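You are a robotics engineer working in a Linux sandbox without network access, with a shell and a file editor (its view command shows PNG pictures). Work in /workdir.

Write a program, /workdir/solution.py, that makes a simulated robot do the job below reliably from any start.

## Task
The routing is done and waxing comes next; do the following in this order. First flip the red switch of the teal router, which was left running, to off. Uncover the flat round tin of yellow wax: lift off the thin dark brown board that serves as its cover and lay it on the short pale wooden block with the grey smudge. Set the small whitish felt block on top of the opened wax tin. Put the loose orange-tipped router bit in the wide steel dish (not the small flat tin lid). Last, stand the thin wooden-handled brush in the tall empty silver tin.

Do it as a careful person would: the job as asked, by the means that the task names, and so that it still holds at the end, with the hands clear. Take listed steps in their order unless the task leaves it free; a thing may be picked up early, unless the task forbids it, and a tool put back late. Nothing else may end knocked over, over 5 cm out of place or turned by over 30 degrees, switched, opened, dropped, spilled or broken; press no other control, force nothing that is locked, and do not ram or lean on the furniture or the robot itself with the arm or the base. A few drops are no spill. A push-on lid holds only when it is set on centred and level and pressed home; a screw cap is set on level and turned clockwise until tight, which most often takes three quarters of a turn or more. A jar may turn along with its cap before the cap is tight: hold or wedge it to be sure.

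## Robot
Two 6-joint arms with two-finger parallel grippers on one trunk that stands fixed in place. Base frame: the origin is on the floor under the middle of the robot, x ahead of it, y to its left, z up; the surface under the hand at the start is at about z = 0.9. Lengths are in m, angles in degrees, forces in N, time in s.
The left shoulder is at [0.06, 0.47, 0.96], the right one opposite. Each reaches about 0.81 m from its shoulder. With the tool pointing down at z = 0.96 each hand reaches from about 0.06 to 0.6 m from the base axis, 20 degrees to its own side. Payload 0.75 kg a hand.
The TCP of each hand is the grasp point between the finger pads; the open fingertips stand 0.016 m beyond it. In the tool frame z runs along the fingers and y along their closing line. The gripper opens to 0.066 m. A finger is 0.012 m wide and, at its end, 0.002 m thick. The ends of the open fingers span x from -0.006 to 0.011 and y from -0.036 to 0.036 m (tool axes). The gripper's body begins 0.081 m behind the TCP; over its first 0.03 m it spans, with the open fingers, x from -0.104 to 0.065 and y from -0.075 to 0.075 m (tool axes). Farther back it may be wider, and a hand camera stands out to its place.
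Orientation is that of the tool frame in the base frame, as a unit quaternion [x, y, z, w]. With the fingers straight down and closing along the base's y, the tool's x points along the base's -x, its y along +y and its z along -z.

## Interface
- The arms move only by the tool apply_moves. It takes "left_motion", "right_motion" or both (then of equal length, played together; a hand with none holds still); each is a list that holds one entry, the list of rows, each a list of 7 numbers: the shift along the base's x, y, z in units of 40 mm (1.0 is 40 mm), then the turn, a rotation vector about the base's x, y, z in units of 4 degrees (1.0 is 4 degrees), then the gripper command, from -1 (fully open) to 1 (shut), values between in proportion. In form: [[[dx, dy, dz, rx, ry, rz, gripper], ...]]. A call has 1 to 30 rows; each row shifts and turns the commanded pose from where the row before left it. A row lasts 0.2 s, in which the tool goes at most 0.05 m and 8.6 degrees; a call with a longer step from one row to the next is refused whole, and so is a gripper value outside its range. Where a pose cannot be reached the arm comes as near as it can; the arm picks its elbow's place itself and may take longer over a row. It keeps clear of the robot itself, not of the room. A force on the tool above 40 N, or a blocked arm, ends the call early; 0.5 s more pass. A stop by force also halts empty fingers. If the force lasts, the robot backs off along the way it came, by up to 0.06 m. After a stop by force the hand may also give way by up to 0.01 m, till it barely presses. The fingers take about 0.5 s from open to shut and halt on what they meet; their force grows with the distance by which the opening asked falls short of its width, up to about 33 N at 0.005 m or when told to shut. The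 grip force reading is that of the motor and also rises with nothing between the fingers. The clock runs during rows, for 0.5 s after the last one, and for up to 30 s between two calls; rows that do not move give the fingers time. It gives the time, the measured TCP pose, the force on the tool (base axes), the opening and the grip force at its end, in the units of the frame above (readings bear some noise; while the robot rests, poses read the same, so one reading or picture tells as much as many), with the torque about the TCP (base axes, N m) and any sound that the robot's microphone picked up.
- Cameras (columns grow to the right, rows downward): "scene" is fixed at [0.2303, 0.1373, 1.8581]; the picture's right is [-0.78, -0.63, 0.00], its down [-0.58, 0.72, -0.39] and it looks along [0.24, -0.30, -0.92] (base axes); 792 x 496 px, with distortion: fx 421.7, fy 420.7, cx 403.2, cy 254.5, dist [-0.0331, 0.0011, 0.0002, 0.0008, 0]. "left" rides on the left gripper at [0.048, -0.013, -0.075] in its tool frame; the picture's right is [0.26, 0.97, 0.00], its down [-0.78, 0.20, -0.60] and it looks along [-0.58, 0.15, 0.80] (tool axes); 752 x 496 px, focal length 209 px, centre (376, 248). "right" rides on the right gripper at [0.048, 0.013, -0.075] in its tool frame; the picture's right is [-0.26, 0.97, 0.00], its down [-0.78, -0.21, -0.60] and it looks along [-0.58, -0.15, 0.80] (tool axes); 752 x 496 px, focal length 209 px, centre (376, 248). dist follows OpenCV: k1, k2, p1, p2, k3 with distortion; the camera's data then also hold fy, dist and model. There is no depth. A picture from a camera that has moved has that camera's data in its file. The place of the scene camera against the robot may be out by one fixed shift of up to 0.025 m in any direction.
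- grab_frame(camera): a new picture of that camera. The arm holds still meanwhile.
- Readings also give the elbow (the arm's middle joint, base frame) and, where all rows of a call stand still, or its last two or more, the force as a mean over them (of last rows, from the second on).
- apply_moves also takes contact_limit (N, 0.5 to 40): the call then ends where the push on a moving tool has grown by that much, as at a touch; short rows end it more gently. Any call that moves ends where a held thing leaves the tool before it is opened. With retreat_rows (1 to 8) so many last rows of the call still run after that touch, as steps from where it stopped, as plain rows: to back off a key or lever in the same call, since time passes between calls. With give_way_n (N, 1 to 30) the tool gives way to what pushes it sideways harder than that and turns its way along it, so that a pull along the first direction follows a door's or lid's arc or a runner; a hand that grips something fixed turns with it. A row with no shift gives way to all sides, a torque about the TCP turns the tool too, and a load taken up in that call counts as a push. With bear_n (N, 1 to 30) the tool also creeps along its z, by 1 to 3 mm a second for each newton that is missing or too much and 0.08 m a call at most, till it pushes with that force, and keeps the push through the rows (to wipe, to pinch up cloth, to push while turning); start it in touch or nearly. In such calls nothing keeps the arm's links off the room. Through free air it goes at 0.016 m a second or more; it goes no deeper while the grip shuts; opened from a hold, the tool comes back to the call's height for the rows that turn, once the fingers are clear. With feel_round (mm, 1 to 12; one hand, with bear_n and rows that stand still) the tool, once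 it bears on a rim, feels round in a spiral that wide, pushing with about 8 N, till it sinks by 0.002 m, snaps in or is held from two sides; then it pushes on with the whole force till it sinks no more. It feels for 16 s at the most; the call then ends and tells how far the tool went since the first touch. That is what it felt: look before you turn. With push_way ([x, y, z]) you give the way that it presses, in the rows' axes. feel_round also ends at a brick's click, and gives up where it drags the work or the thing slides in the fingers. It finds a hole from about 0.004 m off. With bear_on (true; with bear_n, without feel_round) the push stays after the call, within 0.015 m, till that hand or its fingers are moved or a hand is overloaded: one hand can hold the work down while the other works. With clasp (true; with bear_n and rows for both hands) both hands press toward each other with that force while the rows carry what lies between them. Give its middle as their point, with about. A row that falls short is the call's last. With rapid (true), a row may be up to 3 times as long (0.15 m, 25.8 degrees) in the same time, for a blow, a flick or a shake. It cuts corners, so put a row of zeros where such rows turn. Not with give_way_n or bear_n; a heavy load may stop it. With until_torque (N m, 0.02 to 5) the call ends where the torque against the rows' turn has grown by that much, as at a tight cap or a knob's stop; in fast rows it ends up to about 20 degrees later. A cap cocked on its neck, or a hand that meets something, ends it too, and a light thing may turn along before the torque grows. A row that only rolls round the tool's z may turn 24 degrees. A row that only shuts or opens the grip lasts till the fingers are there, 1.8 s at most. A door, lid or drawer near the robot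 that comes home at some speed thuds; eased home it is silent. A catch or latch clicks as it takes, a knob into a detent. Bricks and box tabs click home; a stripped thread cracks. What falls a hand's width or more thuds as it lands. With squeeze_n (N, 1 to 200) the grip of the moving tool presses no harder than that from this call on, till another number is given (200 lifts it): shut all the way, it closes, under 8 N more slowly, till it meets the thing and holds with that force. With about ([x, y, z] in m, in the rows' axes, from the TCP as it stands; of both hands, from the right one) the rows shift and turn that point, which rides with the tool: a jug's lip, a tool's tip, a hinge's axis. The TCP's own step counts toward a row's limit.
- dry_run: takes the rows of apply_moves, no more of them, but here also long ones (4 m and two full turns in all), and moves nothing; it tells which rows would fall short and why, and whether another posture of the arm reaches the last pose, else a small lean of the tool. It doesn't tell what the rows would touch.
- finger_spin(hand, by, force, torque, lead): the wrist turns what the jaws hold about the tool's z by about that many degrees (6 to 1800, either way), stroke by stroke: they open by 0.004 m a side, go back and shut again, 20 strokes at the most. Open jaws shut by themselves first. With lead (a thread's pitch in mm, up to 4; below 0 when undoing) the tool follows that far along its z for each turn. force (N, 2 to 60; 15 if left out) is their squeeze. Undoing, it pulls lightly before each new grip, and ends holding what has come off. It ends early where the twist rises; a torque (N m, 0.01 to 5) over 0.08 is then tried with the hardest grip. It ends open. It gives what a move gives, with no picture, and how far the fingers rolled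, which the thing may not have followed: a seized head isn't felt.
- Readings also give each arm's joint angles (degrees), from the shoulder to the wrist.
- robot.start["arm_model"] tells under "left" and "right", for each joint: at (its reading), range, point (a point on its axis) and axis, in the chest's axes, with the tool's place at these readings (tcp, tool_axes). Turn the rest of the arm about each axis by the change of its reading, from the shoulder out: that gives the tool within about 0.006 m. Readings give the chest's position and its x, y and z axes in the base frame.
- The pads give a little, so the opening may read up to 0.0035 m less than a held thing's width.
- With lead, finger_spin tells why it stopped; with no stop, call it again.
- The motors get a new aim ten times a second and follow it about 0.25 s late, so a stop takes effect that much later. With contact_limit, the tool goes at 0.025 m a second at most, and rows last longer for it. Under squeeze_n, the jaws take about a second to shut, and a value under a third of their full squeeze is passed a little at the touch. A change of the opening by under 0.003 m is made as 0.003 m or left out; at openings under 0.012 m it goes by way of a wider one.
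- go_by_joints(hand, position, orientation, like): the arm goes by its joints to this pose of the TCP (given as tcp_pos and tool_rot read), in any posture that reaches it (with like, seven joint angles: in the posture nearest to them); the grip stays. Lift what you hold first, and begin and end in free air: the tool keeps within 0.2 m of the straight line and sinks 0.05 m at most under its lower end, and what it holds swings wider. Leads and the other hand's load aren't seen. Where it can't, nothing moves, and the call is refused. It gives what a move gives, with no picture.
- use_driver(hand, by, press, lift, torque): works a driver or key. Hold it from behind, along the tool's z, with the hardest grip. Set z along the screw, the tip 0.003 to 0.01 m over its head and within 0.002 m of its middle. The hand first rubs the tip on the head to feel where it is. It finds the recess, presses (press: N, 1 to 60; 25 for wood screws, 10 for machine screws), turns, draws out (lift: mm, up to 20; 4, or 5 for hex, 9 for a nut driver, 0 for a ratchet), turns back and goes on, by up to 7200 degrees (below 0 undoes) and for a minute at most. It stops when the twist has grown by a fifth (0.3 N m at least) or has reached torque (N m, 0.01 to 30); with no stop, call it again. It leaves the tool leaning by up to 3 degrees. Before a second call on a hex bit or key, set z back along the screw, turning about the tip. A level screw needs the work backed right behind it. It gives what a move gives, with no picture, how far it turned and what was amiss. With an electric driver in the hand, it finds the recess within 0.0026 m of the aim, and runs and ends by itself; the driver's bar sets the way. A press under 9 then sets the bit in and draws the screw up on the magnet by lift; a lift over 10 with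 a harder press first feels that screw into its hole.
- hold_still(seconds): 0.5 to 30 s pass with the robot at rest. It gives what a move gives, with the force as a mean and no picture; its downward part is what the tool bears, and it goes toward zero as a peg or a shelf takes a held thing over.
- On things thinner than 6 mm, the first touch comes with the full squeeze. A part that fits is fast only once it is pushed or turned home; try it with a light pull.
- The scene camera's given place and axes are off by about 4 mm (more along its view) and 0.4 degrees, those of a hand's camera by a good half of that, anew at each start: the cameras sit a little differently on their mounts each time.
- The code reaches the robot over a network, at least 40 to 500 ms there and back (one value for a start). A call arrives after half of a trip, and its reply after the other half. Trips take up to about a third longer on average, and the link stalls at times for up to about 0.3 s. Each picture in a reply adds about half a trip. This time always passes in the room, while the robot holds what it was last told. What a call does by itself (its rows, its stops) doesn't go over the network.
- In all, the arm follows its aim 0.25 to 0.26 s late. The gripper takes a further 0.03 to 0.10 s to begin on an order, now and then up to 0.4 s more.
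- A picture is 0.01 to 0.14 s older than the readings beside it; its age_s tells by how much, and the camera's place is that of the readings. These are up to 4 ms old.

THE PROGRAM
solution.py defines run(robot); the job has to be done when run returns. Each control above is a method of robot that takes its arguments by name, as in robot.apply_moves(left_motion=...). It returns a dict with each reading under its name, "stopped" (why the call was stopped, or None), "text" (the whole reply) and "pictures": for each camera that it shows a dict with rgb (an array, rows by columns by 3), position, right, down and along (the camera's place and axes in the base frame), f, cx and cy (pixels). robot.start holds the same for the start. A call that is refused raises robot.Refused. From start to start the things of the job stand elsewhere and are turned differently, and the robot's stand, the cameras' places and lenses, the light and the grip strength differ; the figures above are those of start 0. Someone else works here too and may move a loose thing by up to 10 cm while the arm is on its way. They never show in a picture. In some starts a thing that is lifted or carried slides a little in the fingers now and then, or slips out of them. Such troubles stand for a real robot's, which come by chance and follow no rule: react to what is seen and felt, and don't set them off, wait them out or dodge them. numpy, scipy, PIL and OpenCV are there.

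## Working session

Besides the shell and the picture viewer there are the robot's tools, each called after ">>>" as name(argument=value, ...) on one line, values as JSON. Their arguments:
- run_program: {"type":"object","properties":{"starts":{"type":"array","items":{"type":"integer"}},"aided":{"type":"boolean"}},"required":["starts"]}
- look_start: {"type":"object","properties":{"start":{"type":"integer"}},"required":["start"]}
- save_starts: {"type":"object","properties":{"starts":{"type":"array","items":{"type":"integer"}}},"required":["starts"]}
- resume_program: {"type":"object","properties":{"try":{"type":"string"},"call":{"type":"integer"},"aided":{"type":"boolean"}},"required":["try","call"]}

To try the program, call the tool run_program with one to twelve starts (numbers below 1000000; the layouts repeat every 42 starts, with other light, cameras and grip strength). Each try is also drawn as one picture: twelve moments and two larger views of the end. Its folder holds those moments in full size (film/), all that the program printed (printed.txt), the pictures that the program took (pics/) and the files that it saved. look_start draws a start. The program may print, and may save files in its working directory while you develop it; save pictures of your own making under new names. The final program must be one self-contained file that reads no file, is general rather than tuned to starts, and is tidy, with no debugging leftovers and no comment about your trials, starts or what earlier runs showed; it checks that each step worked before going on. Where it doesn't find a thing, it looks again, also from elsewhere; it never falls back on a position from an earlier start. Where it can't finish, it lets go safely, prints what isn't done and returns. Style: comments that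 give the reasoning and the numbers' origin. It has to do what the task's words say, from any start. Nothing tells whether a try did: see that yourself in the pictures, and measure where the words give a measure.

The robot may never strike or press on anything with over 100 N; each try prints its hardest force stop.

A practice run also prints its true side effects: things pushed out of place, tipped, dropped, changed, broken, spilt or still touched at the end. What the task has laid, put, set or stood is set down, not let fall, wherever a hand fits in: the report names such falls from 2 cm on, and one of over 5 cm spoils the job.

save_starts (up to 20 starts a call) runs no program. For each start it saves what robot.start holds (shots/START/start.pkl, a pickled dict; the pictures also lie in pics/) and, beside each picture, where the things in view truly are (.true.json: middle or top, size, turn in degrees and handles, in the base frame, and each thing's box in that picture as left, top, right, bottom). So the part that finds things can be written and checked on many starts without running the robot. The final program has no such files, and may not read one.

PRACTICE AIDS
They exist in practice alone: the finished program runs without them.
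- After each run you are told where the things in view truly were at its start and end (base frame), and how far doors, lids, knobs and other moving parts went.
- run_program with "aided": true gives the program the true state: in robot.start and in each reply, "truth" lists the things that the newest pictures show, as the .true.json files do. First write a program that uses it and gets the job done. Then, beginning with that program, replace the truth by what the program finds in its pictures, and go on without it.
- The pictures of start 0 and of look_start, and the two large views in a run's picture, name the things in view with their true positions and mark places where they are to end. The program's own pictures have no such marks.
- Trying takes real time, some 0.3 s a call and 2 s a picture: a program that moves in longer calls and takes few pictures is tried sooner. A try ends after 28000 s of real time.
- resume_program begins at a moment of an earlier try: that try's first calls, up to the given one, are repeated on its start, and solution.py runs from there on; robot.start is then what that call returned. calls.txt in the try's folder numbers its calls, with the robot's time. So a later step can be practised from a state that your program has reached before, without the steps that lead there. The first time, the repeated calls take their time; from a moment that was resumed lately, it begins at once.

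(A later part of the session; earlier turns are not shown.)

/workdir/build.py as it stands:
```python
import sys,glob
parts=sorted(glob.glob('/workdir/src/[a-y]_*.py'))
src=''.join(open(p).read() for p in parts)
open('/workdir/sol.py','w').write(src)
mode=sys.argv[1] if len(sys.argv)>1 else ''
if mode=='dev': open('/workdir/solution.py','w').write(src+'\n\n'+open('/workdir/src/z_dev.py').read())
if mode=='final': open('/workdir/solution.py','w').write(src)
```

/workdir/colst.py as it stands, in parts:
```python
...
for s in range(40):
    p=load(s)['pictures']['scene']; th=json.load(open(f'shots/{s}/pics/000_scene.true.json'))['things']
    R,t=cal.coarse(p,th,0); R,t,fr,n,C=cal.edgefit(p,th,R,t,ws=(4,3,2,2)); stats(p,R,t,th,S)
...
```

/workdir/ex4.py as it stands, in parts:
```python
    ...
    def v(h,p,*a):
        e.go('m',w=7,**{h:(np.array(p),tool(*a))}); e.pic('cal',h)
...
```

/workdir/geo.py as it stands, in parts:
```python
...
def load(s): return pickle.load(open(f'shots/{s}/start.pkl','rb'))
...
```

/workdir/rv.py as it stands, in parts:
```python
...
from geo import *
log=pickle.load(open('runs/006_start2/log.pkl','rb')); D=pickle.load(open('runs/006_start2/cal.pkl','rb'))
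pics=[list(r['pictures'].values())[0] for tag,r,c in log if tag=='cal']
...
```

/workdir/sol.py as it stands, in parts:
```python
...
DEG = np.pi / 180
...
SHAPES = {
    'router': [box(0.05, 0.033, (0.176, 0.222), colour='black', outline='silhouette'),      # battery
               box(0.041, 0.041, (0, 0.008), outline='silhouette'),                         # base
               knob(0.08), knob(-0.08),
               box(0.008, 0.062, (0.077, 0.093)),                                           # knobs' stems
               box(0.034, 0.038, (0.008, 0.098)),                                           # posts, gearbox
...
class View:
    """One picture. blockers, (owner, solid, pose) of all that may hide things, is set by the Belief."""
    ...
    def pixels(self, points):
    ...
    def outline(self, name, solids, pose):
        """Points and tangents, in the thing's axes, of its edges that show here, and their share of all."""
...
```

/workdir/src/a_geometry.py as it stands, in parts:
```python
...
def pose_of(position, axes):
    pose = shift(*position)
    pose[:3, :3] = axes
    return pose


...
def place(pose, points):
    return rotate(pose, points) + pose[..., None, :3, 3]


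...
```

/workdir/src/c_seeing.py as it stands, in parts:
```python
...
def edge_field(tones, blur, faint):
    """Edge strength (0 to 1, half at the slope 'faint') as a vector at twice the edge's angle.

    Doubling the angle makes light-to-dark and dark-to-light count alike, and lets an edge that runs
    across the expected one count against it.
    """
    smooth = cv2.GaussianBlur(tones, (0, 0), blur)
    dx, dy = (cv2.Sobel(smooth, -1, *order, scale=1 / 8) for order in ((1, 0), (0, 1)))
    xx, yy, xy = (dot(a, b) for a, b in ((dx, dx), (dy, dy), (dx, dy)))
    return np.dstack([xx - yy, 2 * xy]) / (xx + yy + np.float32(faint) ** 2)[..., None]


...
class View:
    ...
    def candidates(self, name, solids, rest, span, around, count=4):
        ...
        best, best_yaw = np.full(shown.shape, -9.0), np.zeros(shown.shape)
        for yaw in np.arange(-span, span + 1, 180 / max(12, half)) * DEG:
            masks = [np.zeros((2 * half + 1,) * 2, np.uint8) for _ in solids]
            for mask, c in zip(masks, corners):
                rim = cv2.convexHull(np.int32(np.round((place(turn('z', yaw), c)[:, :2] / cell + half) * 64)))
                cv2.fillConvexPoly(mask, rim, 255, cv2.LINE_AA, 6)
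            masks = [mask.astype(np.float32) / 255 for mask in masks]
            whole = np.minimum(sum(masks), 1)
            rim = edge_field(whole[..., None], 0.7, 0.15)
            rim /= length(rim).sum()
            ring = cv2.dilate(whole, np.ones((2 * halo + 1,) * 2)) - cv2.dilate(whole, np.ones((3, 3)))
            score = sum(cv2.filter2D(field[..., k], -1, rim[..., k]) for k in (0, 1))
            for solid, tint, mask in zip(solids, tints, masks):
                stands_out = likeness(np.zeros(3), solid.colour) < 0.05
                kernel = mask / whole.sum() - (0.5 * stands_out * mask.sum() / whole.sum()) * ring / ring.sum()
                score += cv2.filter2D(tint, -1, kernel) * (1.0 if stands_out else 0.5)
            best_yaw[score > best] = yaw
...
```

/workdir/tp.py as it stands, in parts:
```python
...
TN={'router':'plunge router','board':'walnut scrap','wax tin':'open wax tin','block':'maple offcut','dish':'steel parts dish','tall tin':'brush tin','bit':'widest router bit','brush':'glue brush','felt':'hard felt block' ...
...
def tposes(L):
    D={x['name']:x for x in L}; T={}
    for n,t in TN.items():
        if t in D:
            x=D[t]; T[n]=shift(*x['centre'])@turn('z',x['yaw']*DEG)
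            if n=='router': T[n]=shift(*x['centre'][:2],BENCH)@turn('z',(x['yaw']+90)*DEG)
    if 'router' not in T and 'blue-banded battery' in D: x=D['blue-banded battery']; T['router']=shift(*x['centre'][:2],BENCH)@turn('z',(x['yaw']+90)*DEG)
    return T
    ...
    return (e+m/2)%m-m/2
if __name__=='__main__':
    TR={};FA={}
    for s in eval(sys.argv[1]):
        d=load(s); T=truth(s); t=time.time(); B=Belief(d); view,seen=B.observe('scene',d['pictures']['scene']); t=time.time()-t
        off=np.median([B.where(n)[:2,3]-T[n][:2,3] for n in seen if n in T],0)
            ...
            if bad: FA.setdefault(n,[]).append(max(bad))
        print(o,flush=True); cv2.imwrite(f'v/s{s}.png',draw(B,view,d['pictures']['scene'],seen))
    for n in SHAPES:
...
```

```bash
cd /workdir; sed -i 's/dx, dy = (cv2.Sobel(smooth, -1, \*order, scale=1 \/ 8) for order/dx, dy = (np.atleast_3d(cv2.Sobel(smooth, -1, *order, scale=1 \/ 8)) for order/; s/edge_field(whole\[..., None\], /edge_field(whole, /' src/c_seeing.py; python3 build.py; export OMP_NUM_THREADS=1; python3 tp.py "range(0,40)"
```

```text
 0 10.5s off [-10.33   8.78] BAD dish 25 0 BAD felt 345 52
 1 9.8s off [-9.42 10.88]
 2 9.4s off [-22.73  -8.7 ] BAD dish 21 0
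 3 9.6s off [ 10.24 -13.23]
 4 9.7s off [18.05  7.92] BAD dish 9 0
 5 9.9s off [18.03  0.95] MISS dish
 6 9.7s off [11.68  9.38] BAD dish 11 0
 7 9.6s off [-14.   -11.22] BAD dish 25 0
 8 9.9s off [-0.1  -6.85]
 9 10.1s off [  4.59 -17.97] BAD felt 401 74
10 9.8s off [ -3.94 -10.81] BAD dish 10 0
11 9.6s off [-6.51  2.69] BAD felt 5 -6
12 9.8s off [21.39 10.6 ] BAD dish 8 0
13 10.1s off [19.61  6.07] MISS wax tin
14 10.2s off [-12.58  14.09] BAD dish 26 0 BAD brush 556 134
15 10.3s off [  0.72 -18.96] BAD dish 9 0
16 10.2s off [-13.61 -13.04] BAD dish 12 0
17 10.3s off [-15.23  -4.01] BAD felt 250 -73
18 10.3s off [-9.27 25.59] BAD dish 23 0
19 10.2s off [13.9   5.77] BAD tall tin 9 0
20 9.9s off [ 5.98 16.64]
21 9.7s off [19.01  6.56] BAD dish 22 0
22 9.8s off [ -2.42 -13.85]
23 9.7s off [-5.24  4.47] BAD dish 9 0
24 9.7s off [-15.47   0.67]
25 9.6s off [ -8.24 -17.24]
26 9.4s off [-16.82   1.26] MISS bit BAD brush 451 -86
27 9.6s off [-8.2  17.02]
28 10.2s off [-9.81 13.96] BAD dish 691 0
29 9.8s off [-10.95  -8.5 ] MISS dish MISS bit MISS felt
30 9.8s off [17.1   3.66] BAD dish 16 0 MISS bit
31 9.9s off [ -8.03 -15.  ] BAD dish 15 0
32 9.7s off [-19.17  -3.31] BAD brush 479 24
33 9.4s off [17.67  4.2 ] BAD brush 8 -1 BAD felt 73 29
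34 9.0s off [-14.9    6.05] BAD dish 9 0 MISS bit
35 9.0s off [ 7.52 -0.41]
36 9.0s off [-13.39  -9.91]
37 9.6s off [-23.97   0.97]
38 9.5s off [-0.38  6.17]
39 9.7s off [10.84  9.3 ] BAD dish 11 0 BAD brush 46 180
router 38 median [ 0.62  0.79  0.84  0.55 18.5 ] 
  worst [ 0.56  0.71  0.79  0.5  10.  ] [ 0.56  0.74  0.78  0.53 33.  ] [ 0.59  0.78  0.84  0.5  29.  ] [ 0.59  0.81  0.82  0.51 35.  ] 
  false [ 0.38  0.65  0.46  0.7   0.2  -0.44 19.  ] [ 0.35  0.64  0.44  0.64  0.24  0.3  32.  ] [ 0.33  0.71  0.41  0.62  0.22  0.14 26.  ] [ 0.31  0.37  0.45  0.78  0.26 -0.25 15.  ]
board 40 median [ 0.86  1.    0.88  0.97 19.5 ] 
  worst [0.7  0.81 0.79 0.78 0.  ] [ 0.71  1.    0.73  0.94 13.  ] [0.81 0.77 0.85 0.91 9.  ] [ 0.81  1.    0.85  0.92 22.  ] 
  false [0.55 1.   0.62 0.79 0.45 0.19 0.  ] [ 0.49  0.46  0.81  0.5   0.81 -0.26 13.  ] [ 0.47  1.    0.66  0.51  0.48  0.23 21.  ] [ 0.46  1.    0.63  0.53  0.43  0.13 37.  ]
wax tin 39 median [ 0.7   0.61  0.87  0.65 20.  ] 
  worst [0.57 0.56 0.9  0.4  0.  ] [ 0.6   0.59  0.84  0.5  28.  ] [ 0.63  0.59  0.88  0.52 38.  ] [0.65 0.58 0.86 0.57 4.  ] 
  false [ 0.48  0.65  0.7   0.46  0.39  0.2  16.  ] [ 0.41  0.62  0.71  0.33  0.51  0.22 19.  ] [ 0.4   0.62  0.6   0.44  0.45  0.17 11.  ] [ 0.38  0.7   0.59  0.42  0.44  0.12 26.  ]
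block 40 median [ 0.77  1.    0.82  0.87 19.5 ] 
  worst [ 0.67  1.    0.72  0.86 22.  ] [0.71 1.   0.76 0.86 8.  ] [ 0.72  0.9   0.78  0.85 33.  ] [ 0.72  1.    0.77  0.88 12.  ] 
  false [ 0.58  0.93  0.68  0.73  0.28 -0.11  8.  ] [ 0.56  0.86  0.69  0.66  0.28 -0.08 29.  ] [ 0.55  1.    0.6   0.84  0.69  0.24 18.  ] [ 0.53  1.    0.61  0.75  0.3  -0.05  2.  ]
dish 33 median [ 0.73  1.    0.8   0.85 19.  ] 
  worst [0.59 1.   0.64 0.83 3.  ] [ 0.63  1.    0.71  0.8  14.  ] [ 0.65  0.91  0.77  0.72 25.  ] [0.66 0.84 0.73 0.82 7.  ] 
  false [ 0.78  1.    0.8   0.94  0.48 -0.27 30.  ] [ 0.76  1.    0.78  0.93  0.45 -0.23 19.  ] [ 0.76  1.    0.79  0.92  0.41 -0.16 13.  ] [ 0.75  1.    0.78  0.92  0.38 -0.27 35.  ]
tall tin 40 median [ 0.8   1.    0.92  0.76 19.5 ] 
  worst [ 0.69  1.    0.93  0.55 38.  ] [ 0.73  1.    0.88  0.69 22.  ] [0.73 1.   0.94 0.6  0.  ] [ 0.74  1.    0.95  0.61 14.  ] 
  false [ 0.56  0.98  0.61  0.84  0.4  -0.25 25.  ] [ 0.53  1.    0.66  0.64  0.59 -0.07 16.  ] [ 0.52  1.    0.62  0.71  0.59 -0.29  6.  ] [ 0.5   0.64  0.63  0.63  0.61 -0.18  3.  ]
bit 39 median [ 0.57  0.57  0.84  0.46 19.  ] 
  worst [ 0.33  0.52  0.59  0.31 30.  ] [ 0.38  0.72  0.8   0.23 29.  ] [ 0.39  0.65  0.65  0.36 34.  ] [ 0.45  0.76  0.85  0.28 38.  ] 
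  false [ 0.46  0.8   0.6   0.57  0.75 -0.49 10.  ] [0.45 0.76 0.52 0.75 0.77 0.07 5.  ] [ 0.44  0.83  0.58  0.59  0.79 -0.4  25.  ] [ 0.44  0.76  0.52  0.72  0.79  0.14 14.  ]
brush 37 median [ 0.77  0.92  0.83  0.87 19.  ] 
  worst [ 0.6   0.51  0.76  0.62 25.  ] [ 0.64  0.49  0.81  0.62 12.  ] [ 0.68  0.92  0.86  0.62 38.  ] [0.68 0.92 0.76 0.82 1.  ] 
  false [ 0.77  0.66  0.85  0.82  0.32  0.04 39.  ] [ 0.59  0.89  0.77  0.59  0.25 -0.08 29.  ] [ 0.59  0.82  0.74  0.64  0.31  0.05 27.  ] [ 0.58  0.79  0.75  0.58  0.42 -0.07  5.  ]
felt 35 median [ 0.67  1.    0.7   0.95 20.  ] 
  worst [ 0.55  1.    0.6   0.87 11.  ] [ 0.56  1.    0.57  0.95 18.  ] [ 0.58  0.91  0.67  0.75 21.  ] [ 0.58  0.66  0.61  0.91 25.  ] 
  false [ 0.64  0.75  0.7   0.85  0.34 -0.17 12.  ] [ 0.6   0.6   0.65  0.85  0.33 -0.3   6.  ] [ 0.6   0.88  0.65  0.84  0.33 -0.33  9.  ] [ 0.58  0.94  0.61  0.89  0.34  0.15 23.  ]
```

```bash
cd /workdir; cat > crop.py <<'E'
import sys
from tp import *
# crop around truth of a thing in v/s*.png-like drawing
name=sys.argv[1]; ims=[]; h=int(sys.argv[3]); sc=int(sys.argv[4])
for s in eval(sys.argv[2]):
    t={x['name']:x for x in json.load(open(f'shots/{s}/pics/000_scene.true.json'))['things']}.get(TN[name])
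    if not t: continue
    b=t['box']; cx,cy=(b[0]+b[2])//2,(b[1]+b[3])//2
    row=[]
    for f in (f'shots/{s}/pics/000_scene.png',f'v/s{s}.png'):
        im=cv2.copyMakeBorder(cv2.imread(f),h,h,h,h,0)[cy:cy+2*h,cx:cx+2*h]; im=cv2.resize(im,None,fx=sc,fy=sc,interpolation=cv2.INTER_CUBIC); cv2.putText(im,str(s),(4,18),0,.6,(255,0,0),2); row.append(im)
    ims.append(np.vstack(row))
n=int(sys.argv[5])
while len(ims)%n: ims.append(ims[0]*0)
cv2.imwrite(sys.argv[6],np.vstack([np.hstack(ims[i:i+n]) for i in range(0,len(ims),n)]))
E
python3 crop.py dish "[0,2,5,7,14,18,21,28,29,30,13,35]" 50 3 6 v/g.png; python3 crop.py bit "[0,1,2,3,4,5,6,13,21,26,29,30,34,38,39,37]" 18 6 8 v/g2.png
```

```text
(no output)
```

View /workdir/v/g.png

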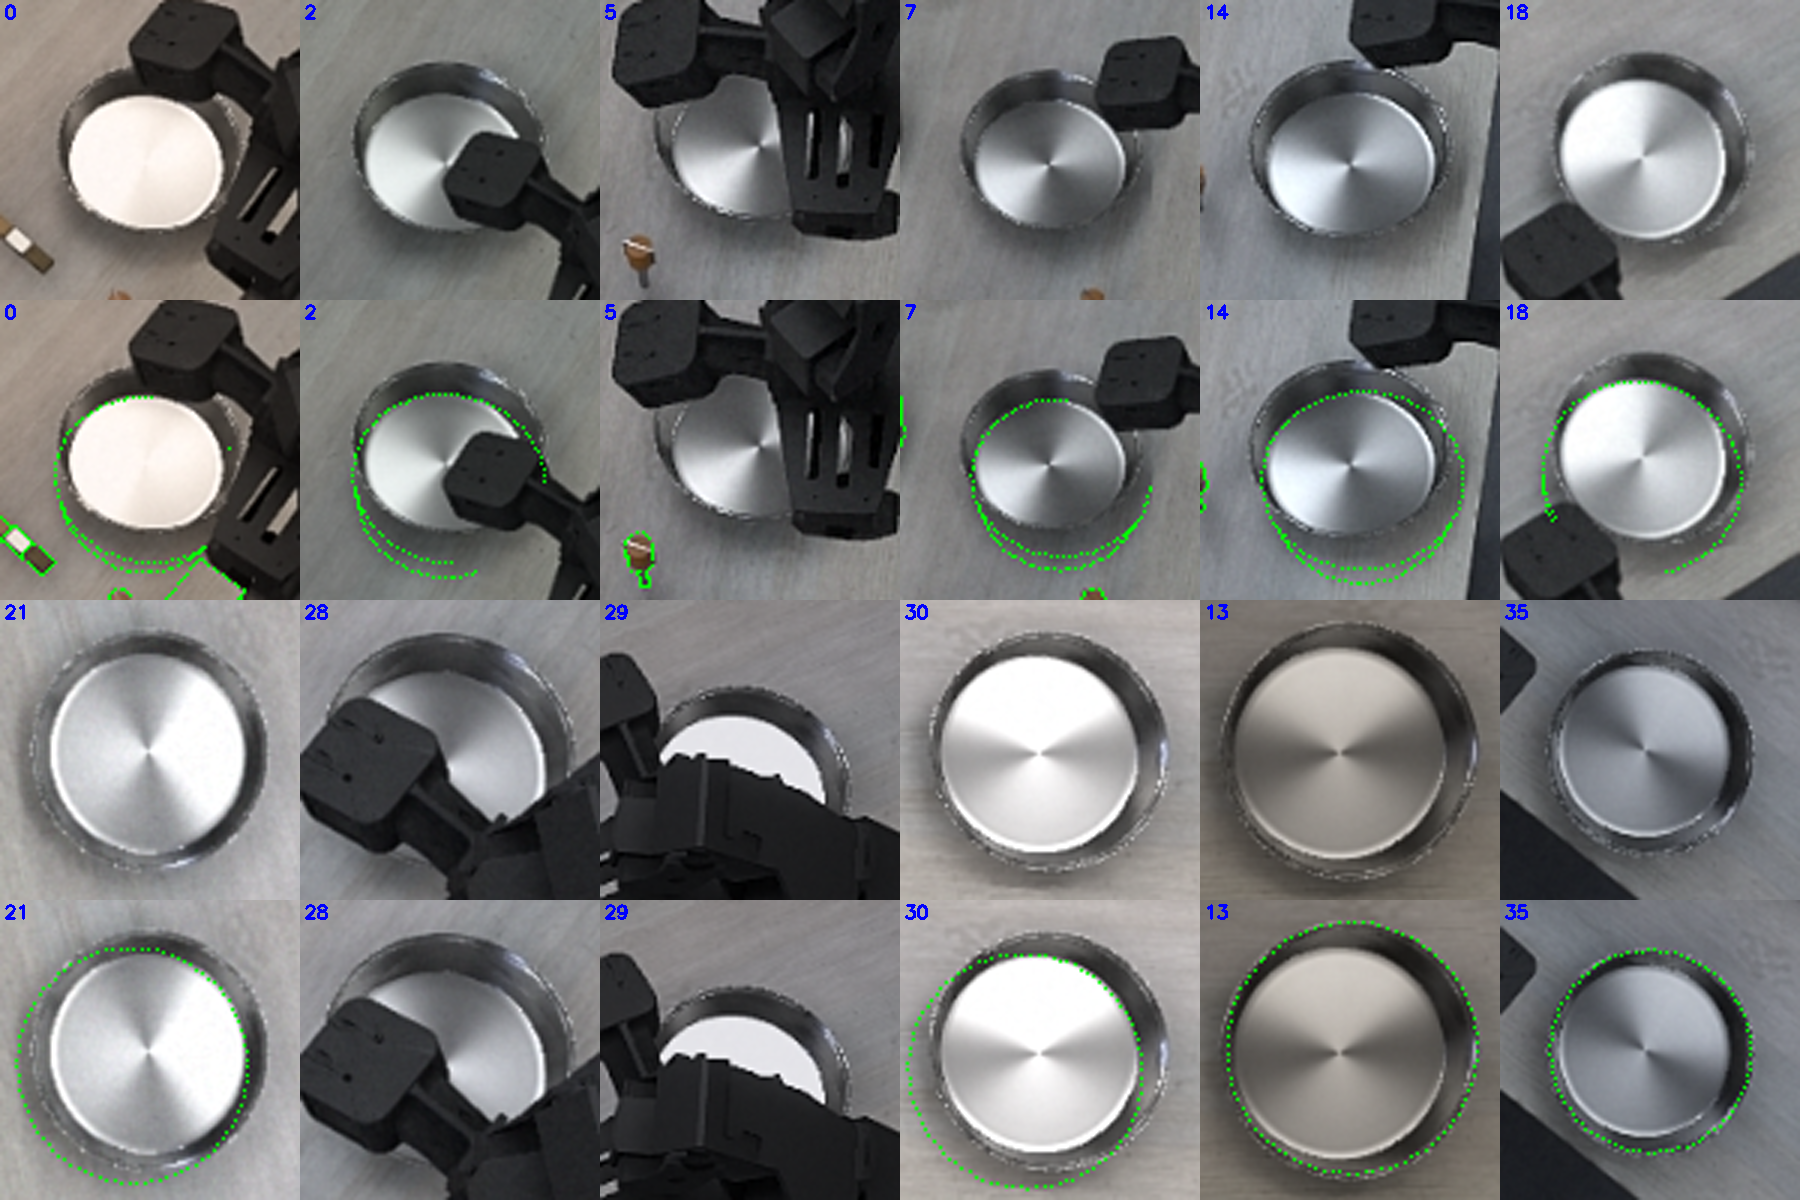

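View /workdir/v/g2.png

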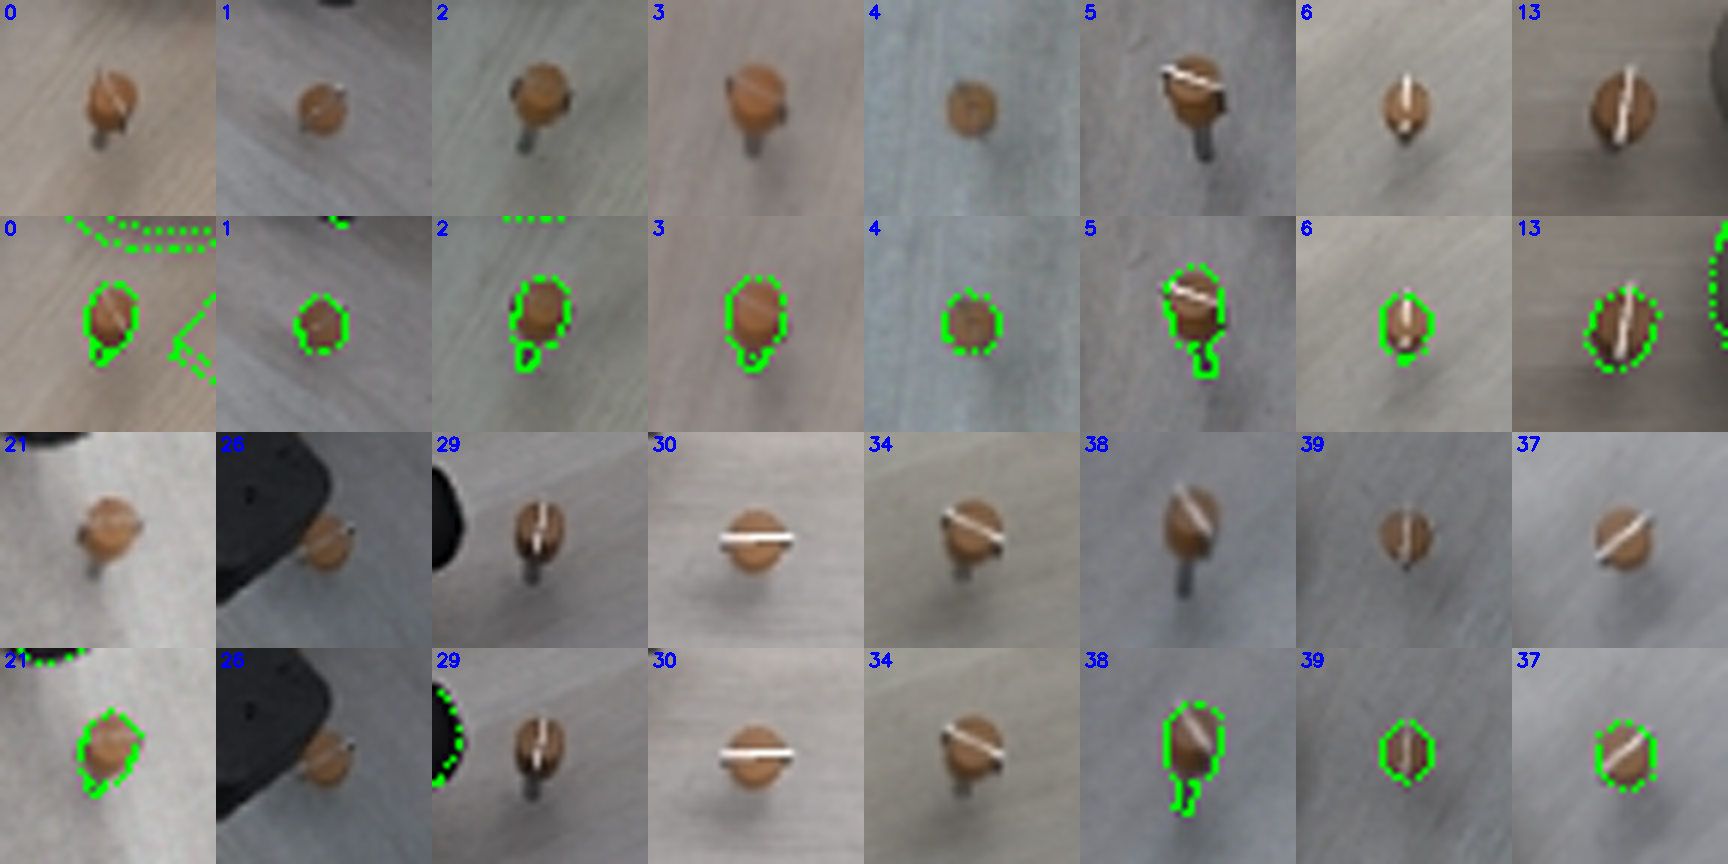

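```bash
cd /workdir; cat > m1.py <<'E'
from tp import *
from scipy.optimize import least_squares
log=pickle.load(open('runs/006_start2/log.pkl','rb')); D=pickle.load(open('runs/006_start2/cal.pkl','rb'))
pics=[list(r['pictures'].values())[0] for tag,r,c in log if tag=='cal']; T=tposes(log[0][1]['truth'])
def show(name,idx,half,sc):
    out=[]
    for i in idx:
        p=pics[i]; v=View(p,pose_of(D[i]['t'],D[i]['R']),[]); c=v.pixels(T[name][None,:3,3])[0]
        im=cv2.warpAffine((255*(p['rgb'][:,:,::-1]/255)**.75).astype(np.uint8),np.array([[sc,0,(half-c[0]+.5)*sc-.5],[0,sc,(half-c[1]+.5)*sc-.5]]),(2*half*sc,)*2,flags=cv2.INTER_CUBIC)
        for q in v.pixels(place(T[name],v.outline(name,SHAPES[name],T[name])[0])): cv2.circle(im,tuple(((q-c+half)*sc).astype(int).tolist()),1,(0,255,0),-1)
        if name=='dish':
            a=np.arange(40)*9*DEG
            for q in v.pixels(place(T[name],np.c_[.063*np.cos(a),.063*np.sin(a),0*a-.019])): cv2.circle(im,tuple(((q-c+half)*sc).astype(int).tolist()),1,(0,0,255),-1)
        cv2.putText(im,str(i),(4,18),0,.6,(255,0,0),2); out.append(cv2.resize(im,(400,400)))
    return np.hstack(out)
if __name__=='__main__':
    cv2.imwrite('v/g.png',np.vstack([show('dish',[0,1,2,3,4],100,2),show('bit',[1,2,3,4,6],50,4),show('brush',[2,3,4,5,6],100,2),np.hstack([show('tall tin',[11,13],66,3),show('wax tin',[14,15,16],66,3)])]))
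E
python3 m1.py
```

```text
(no output)
```

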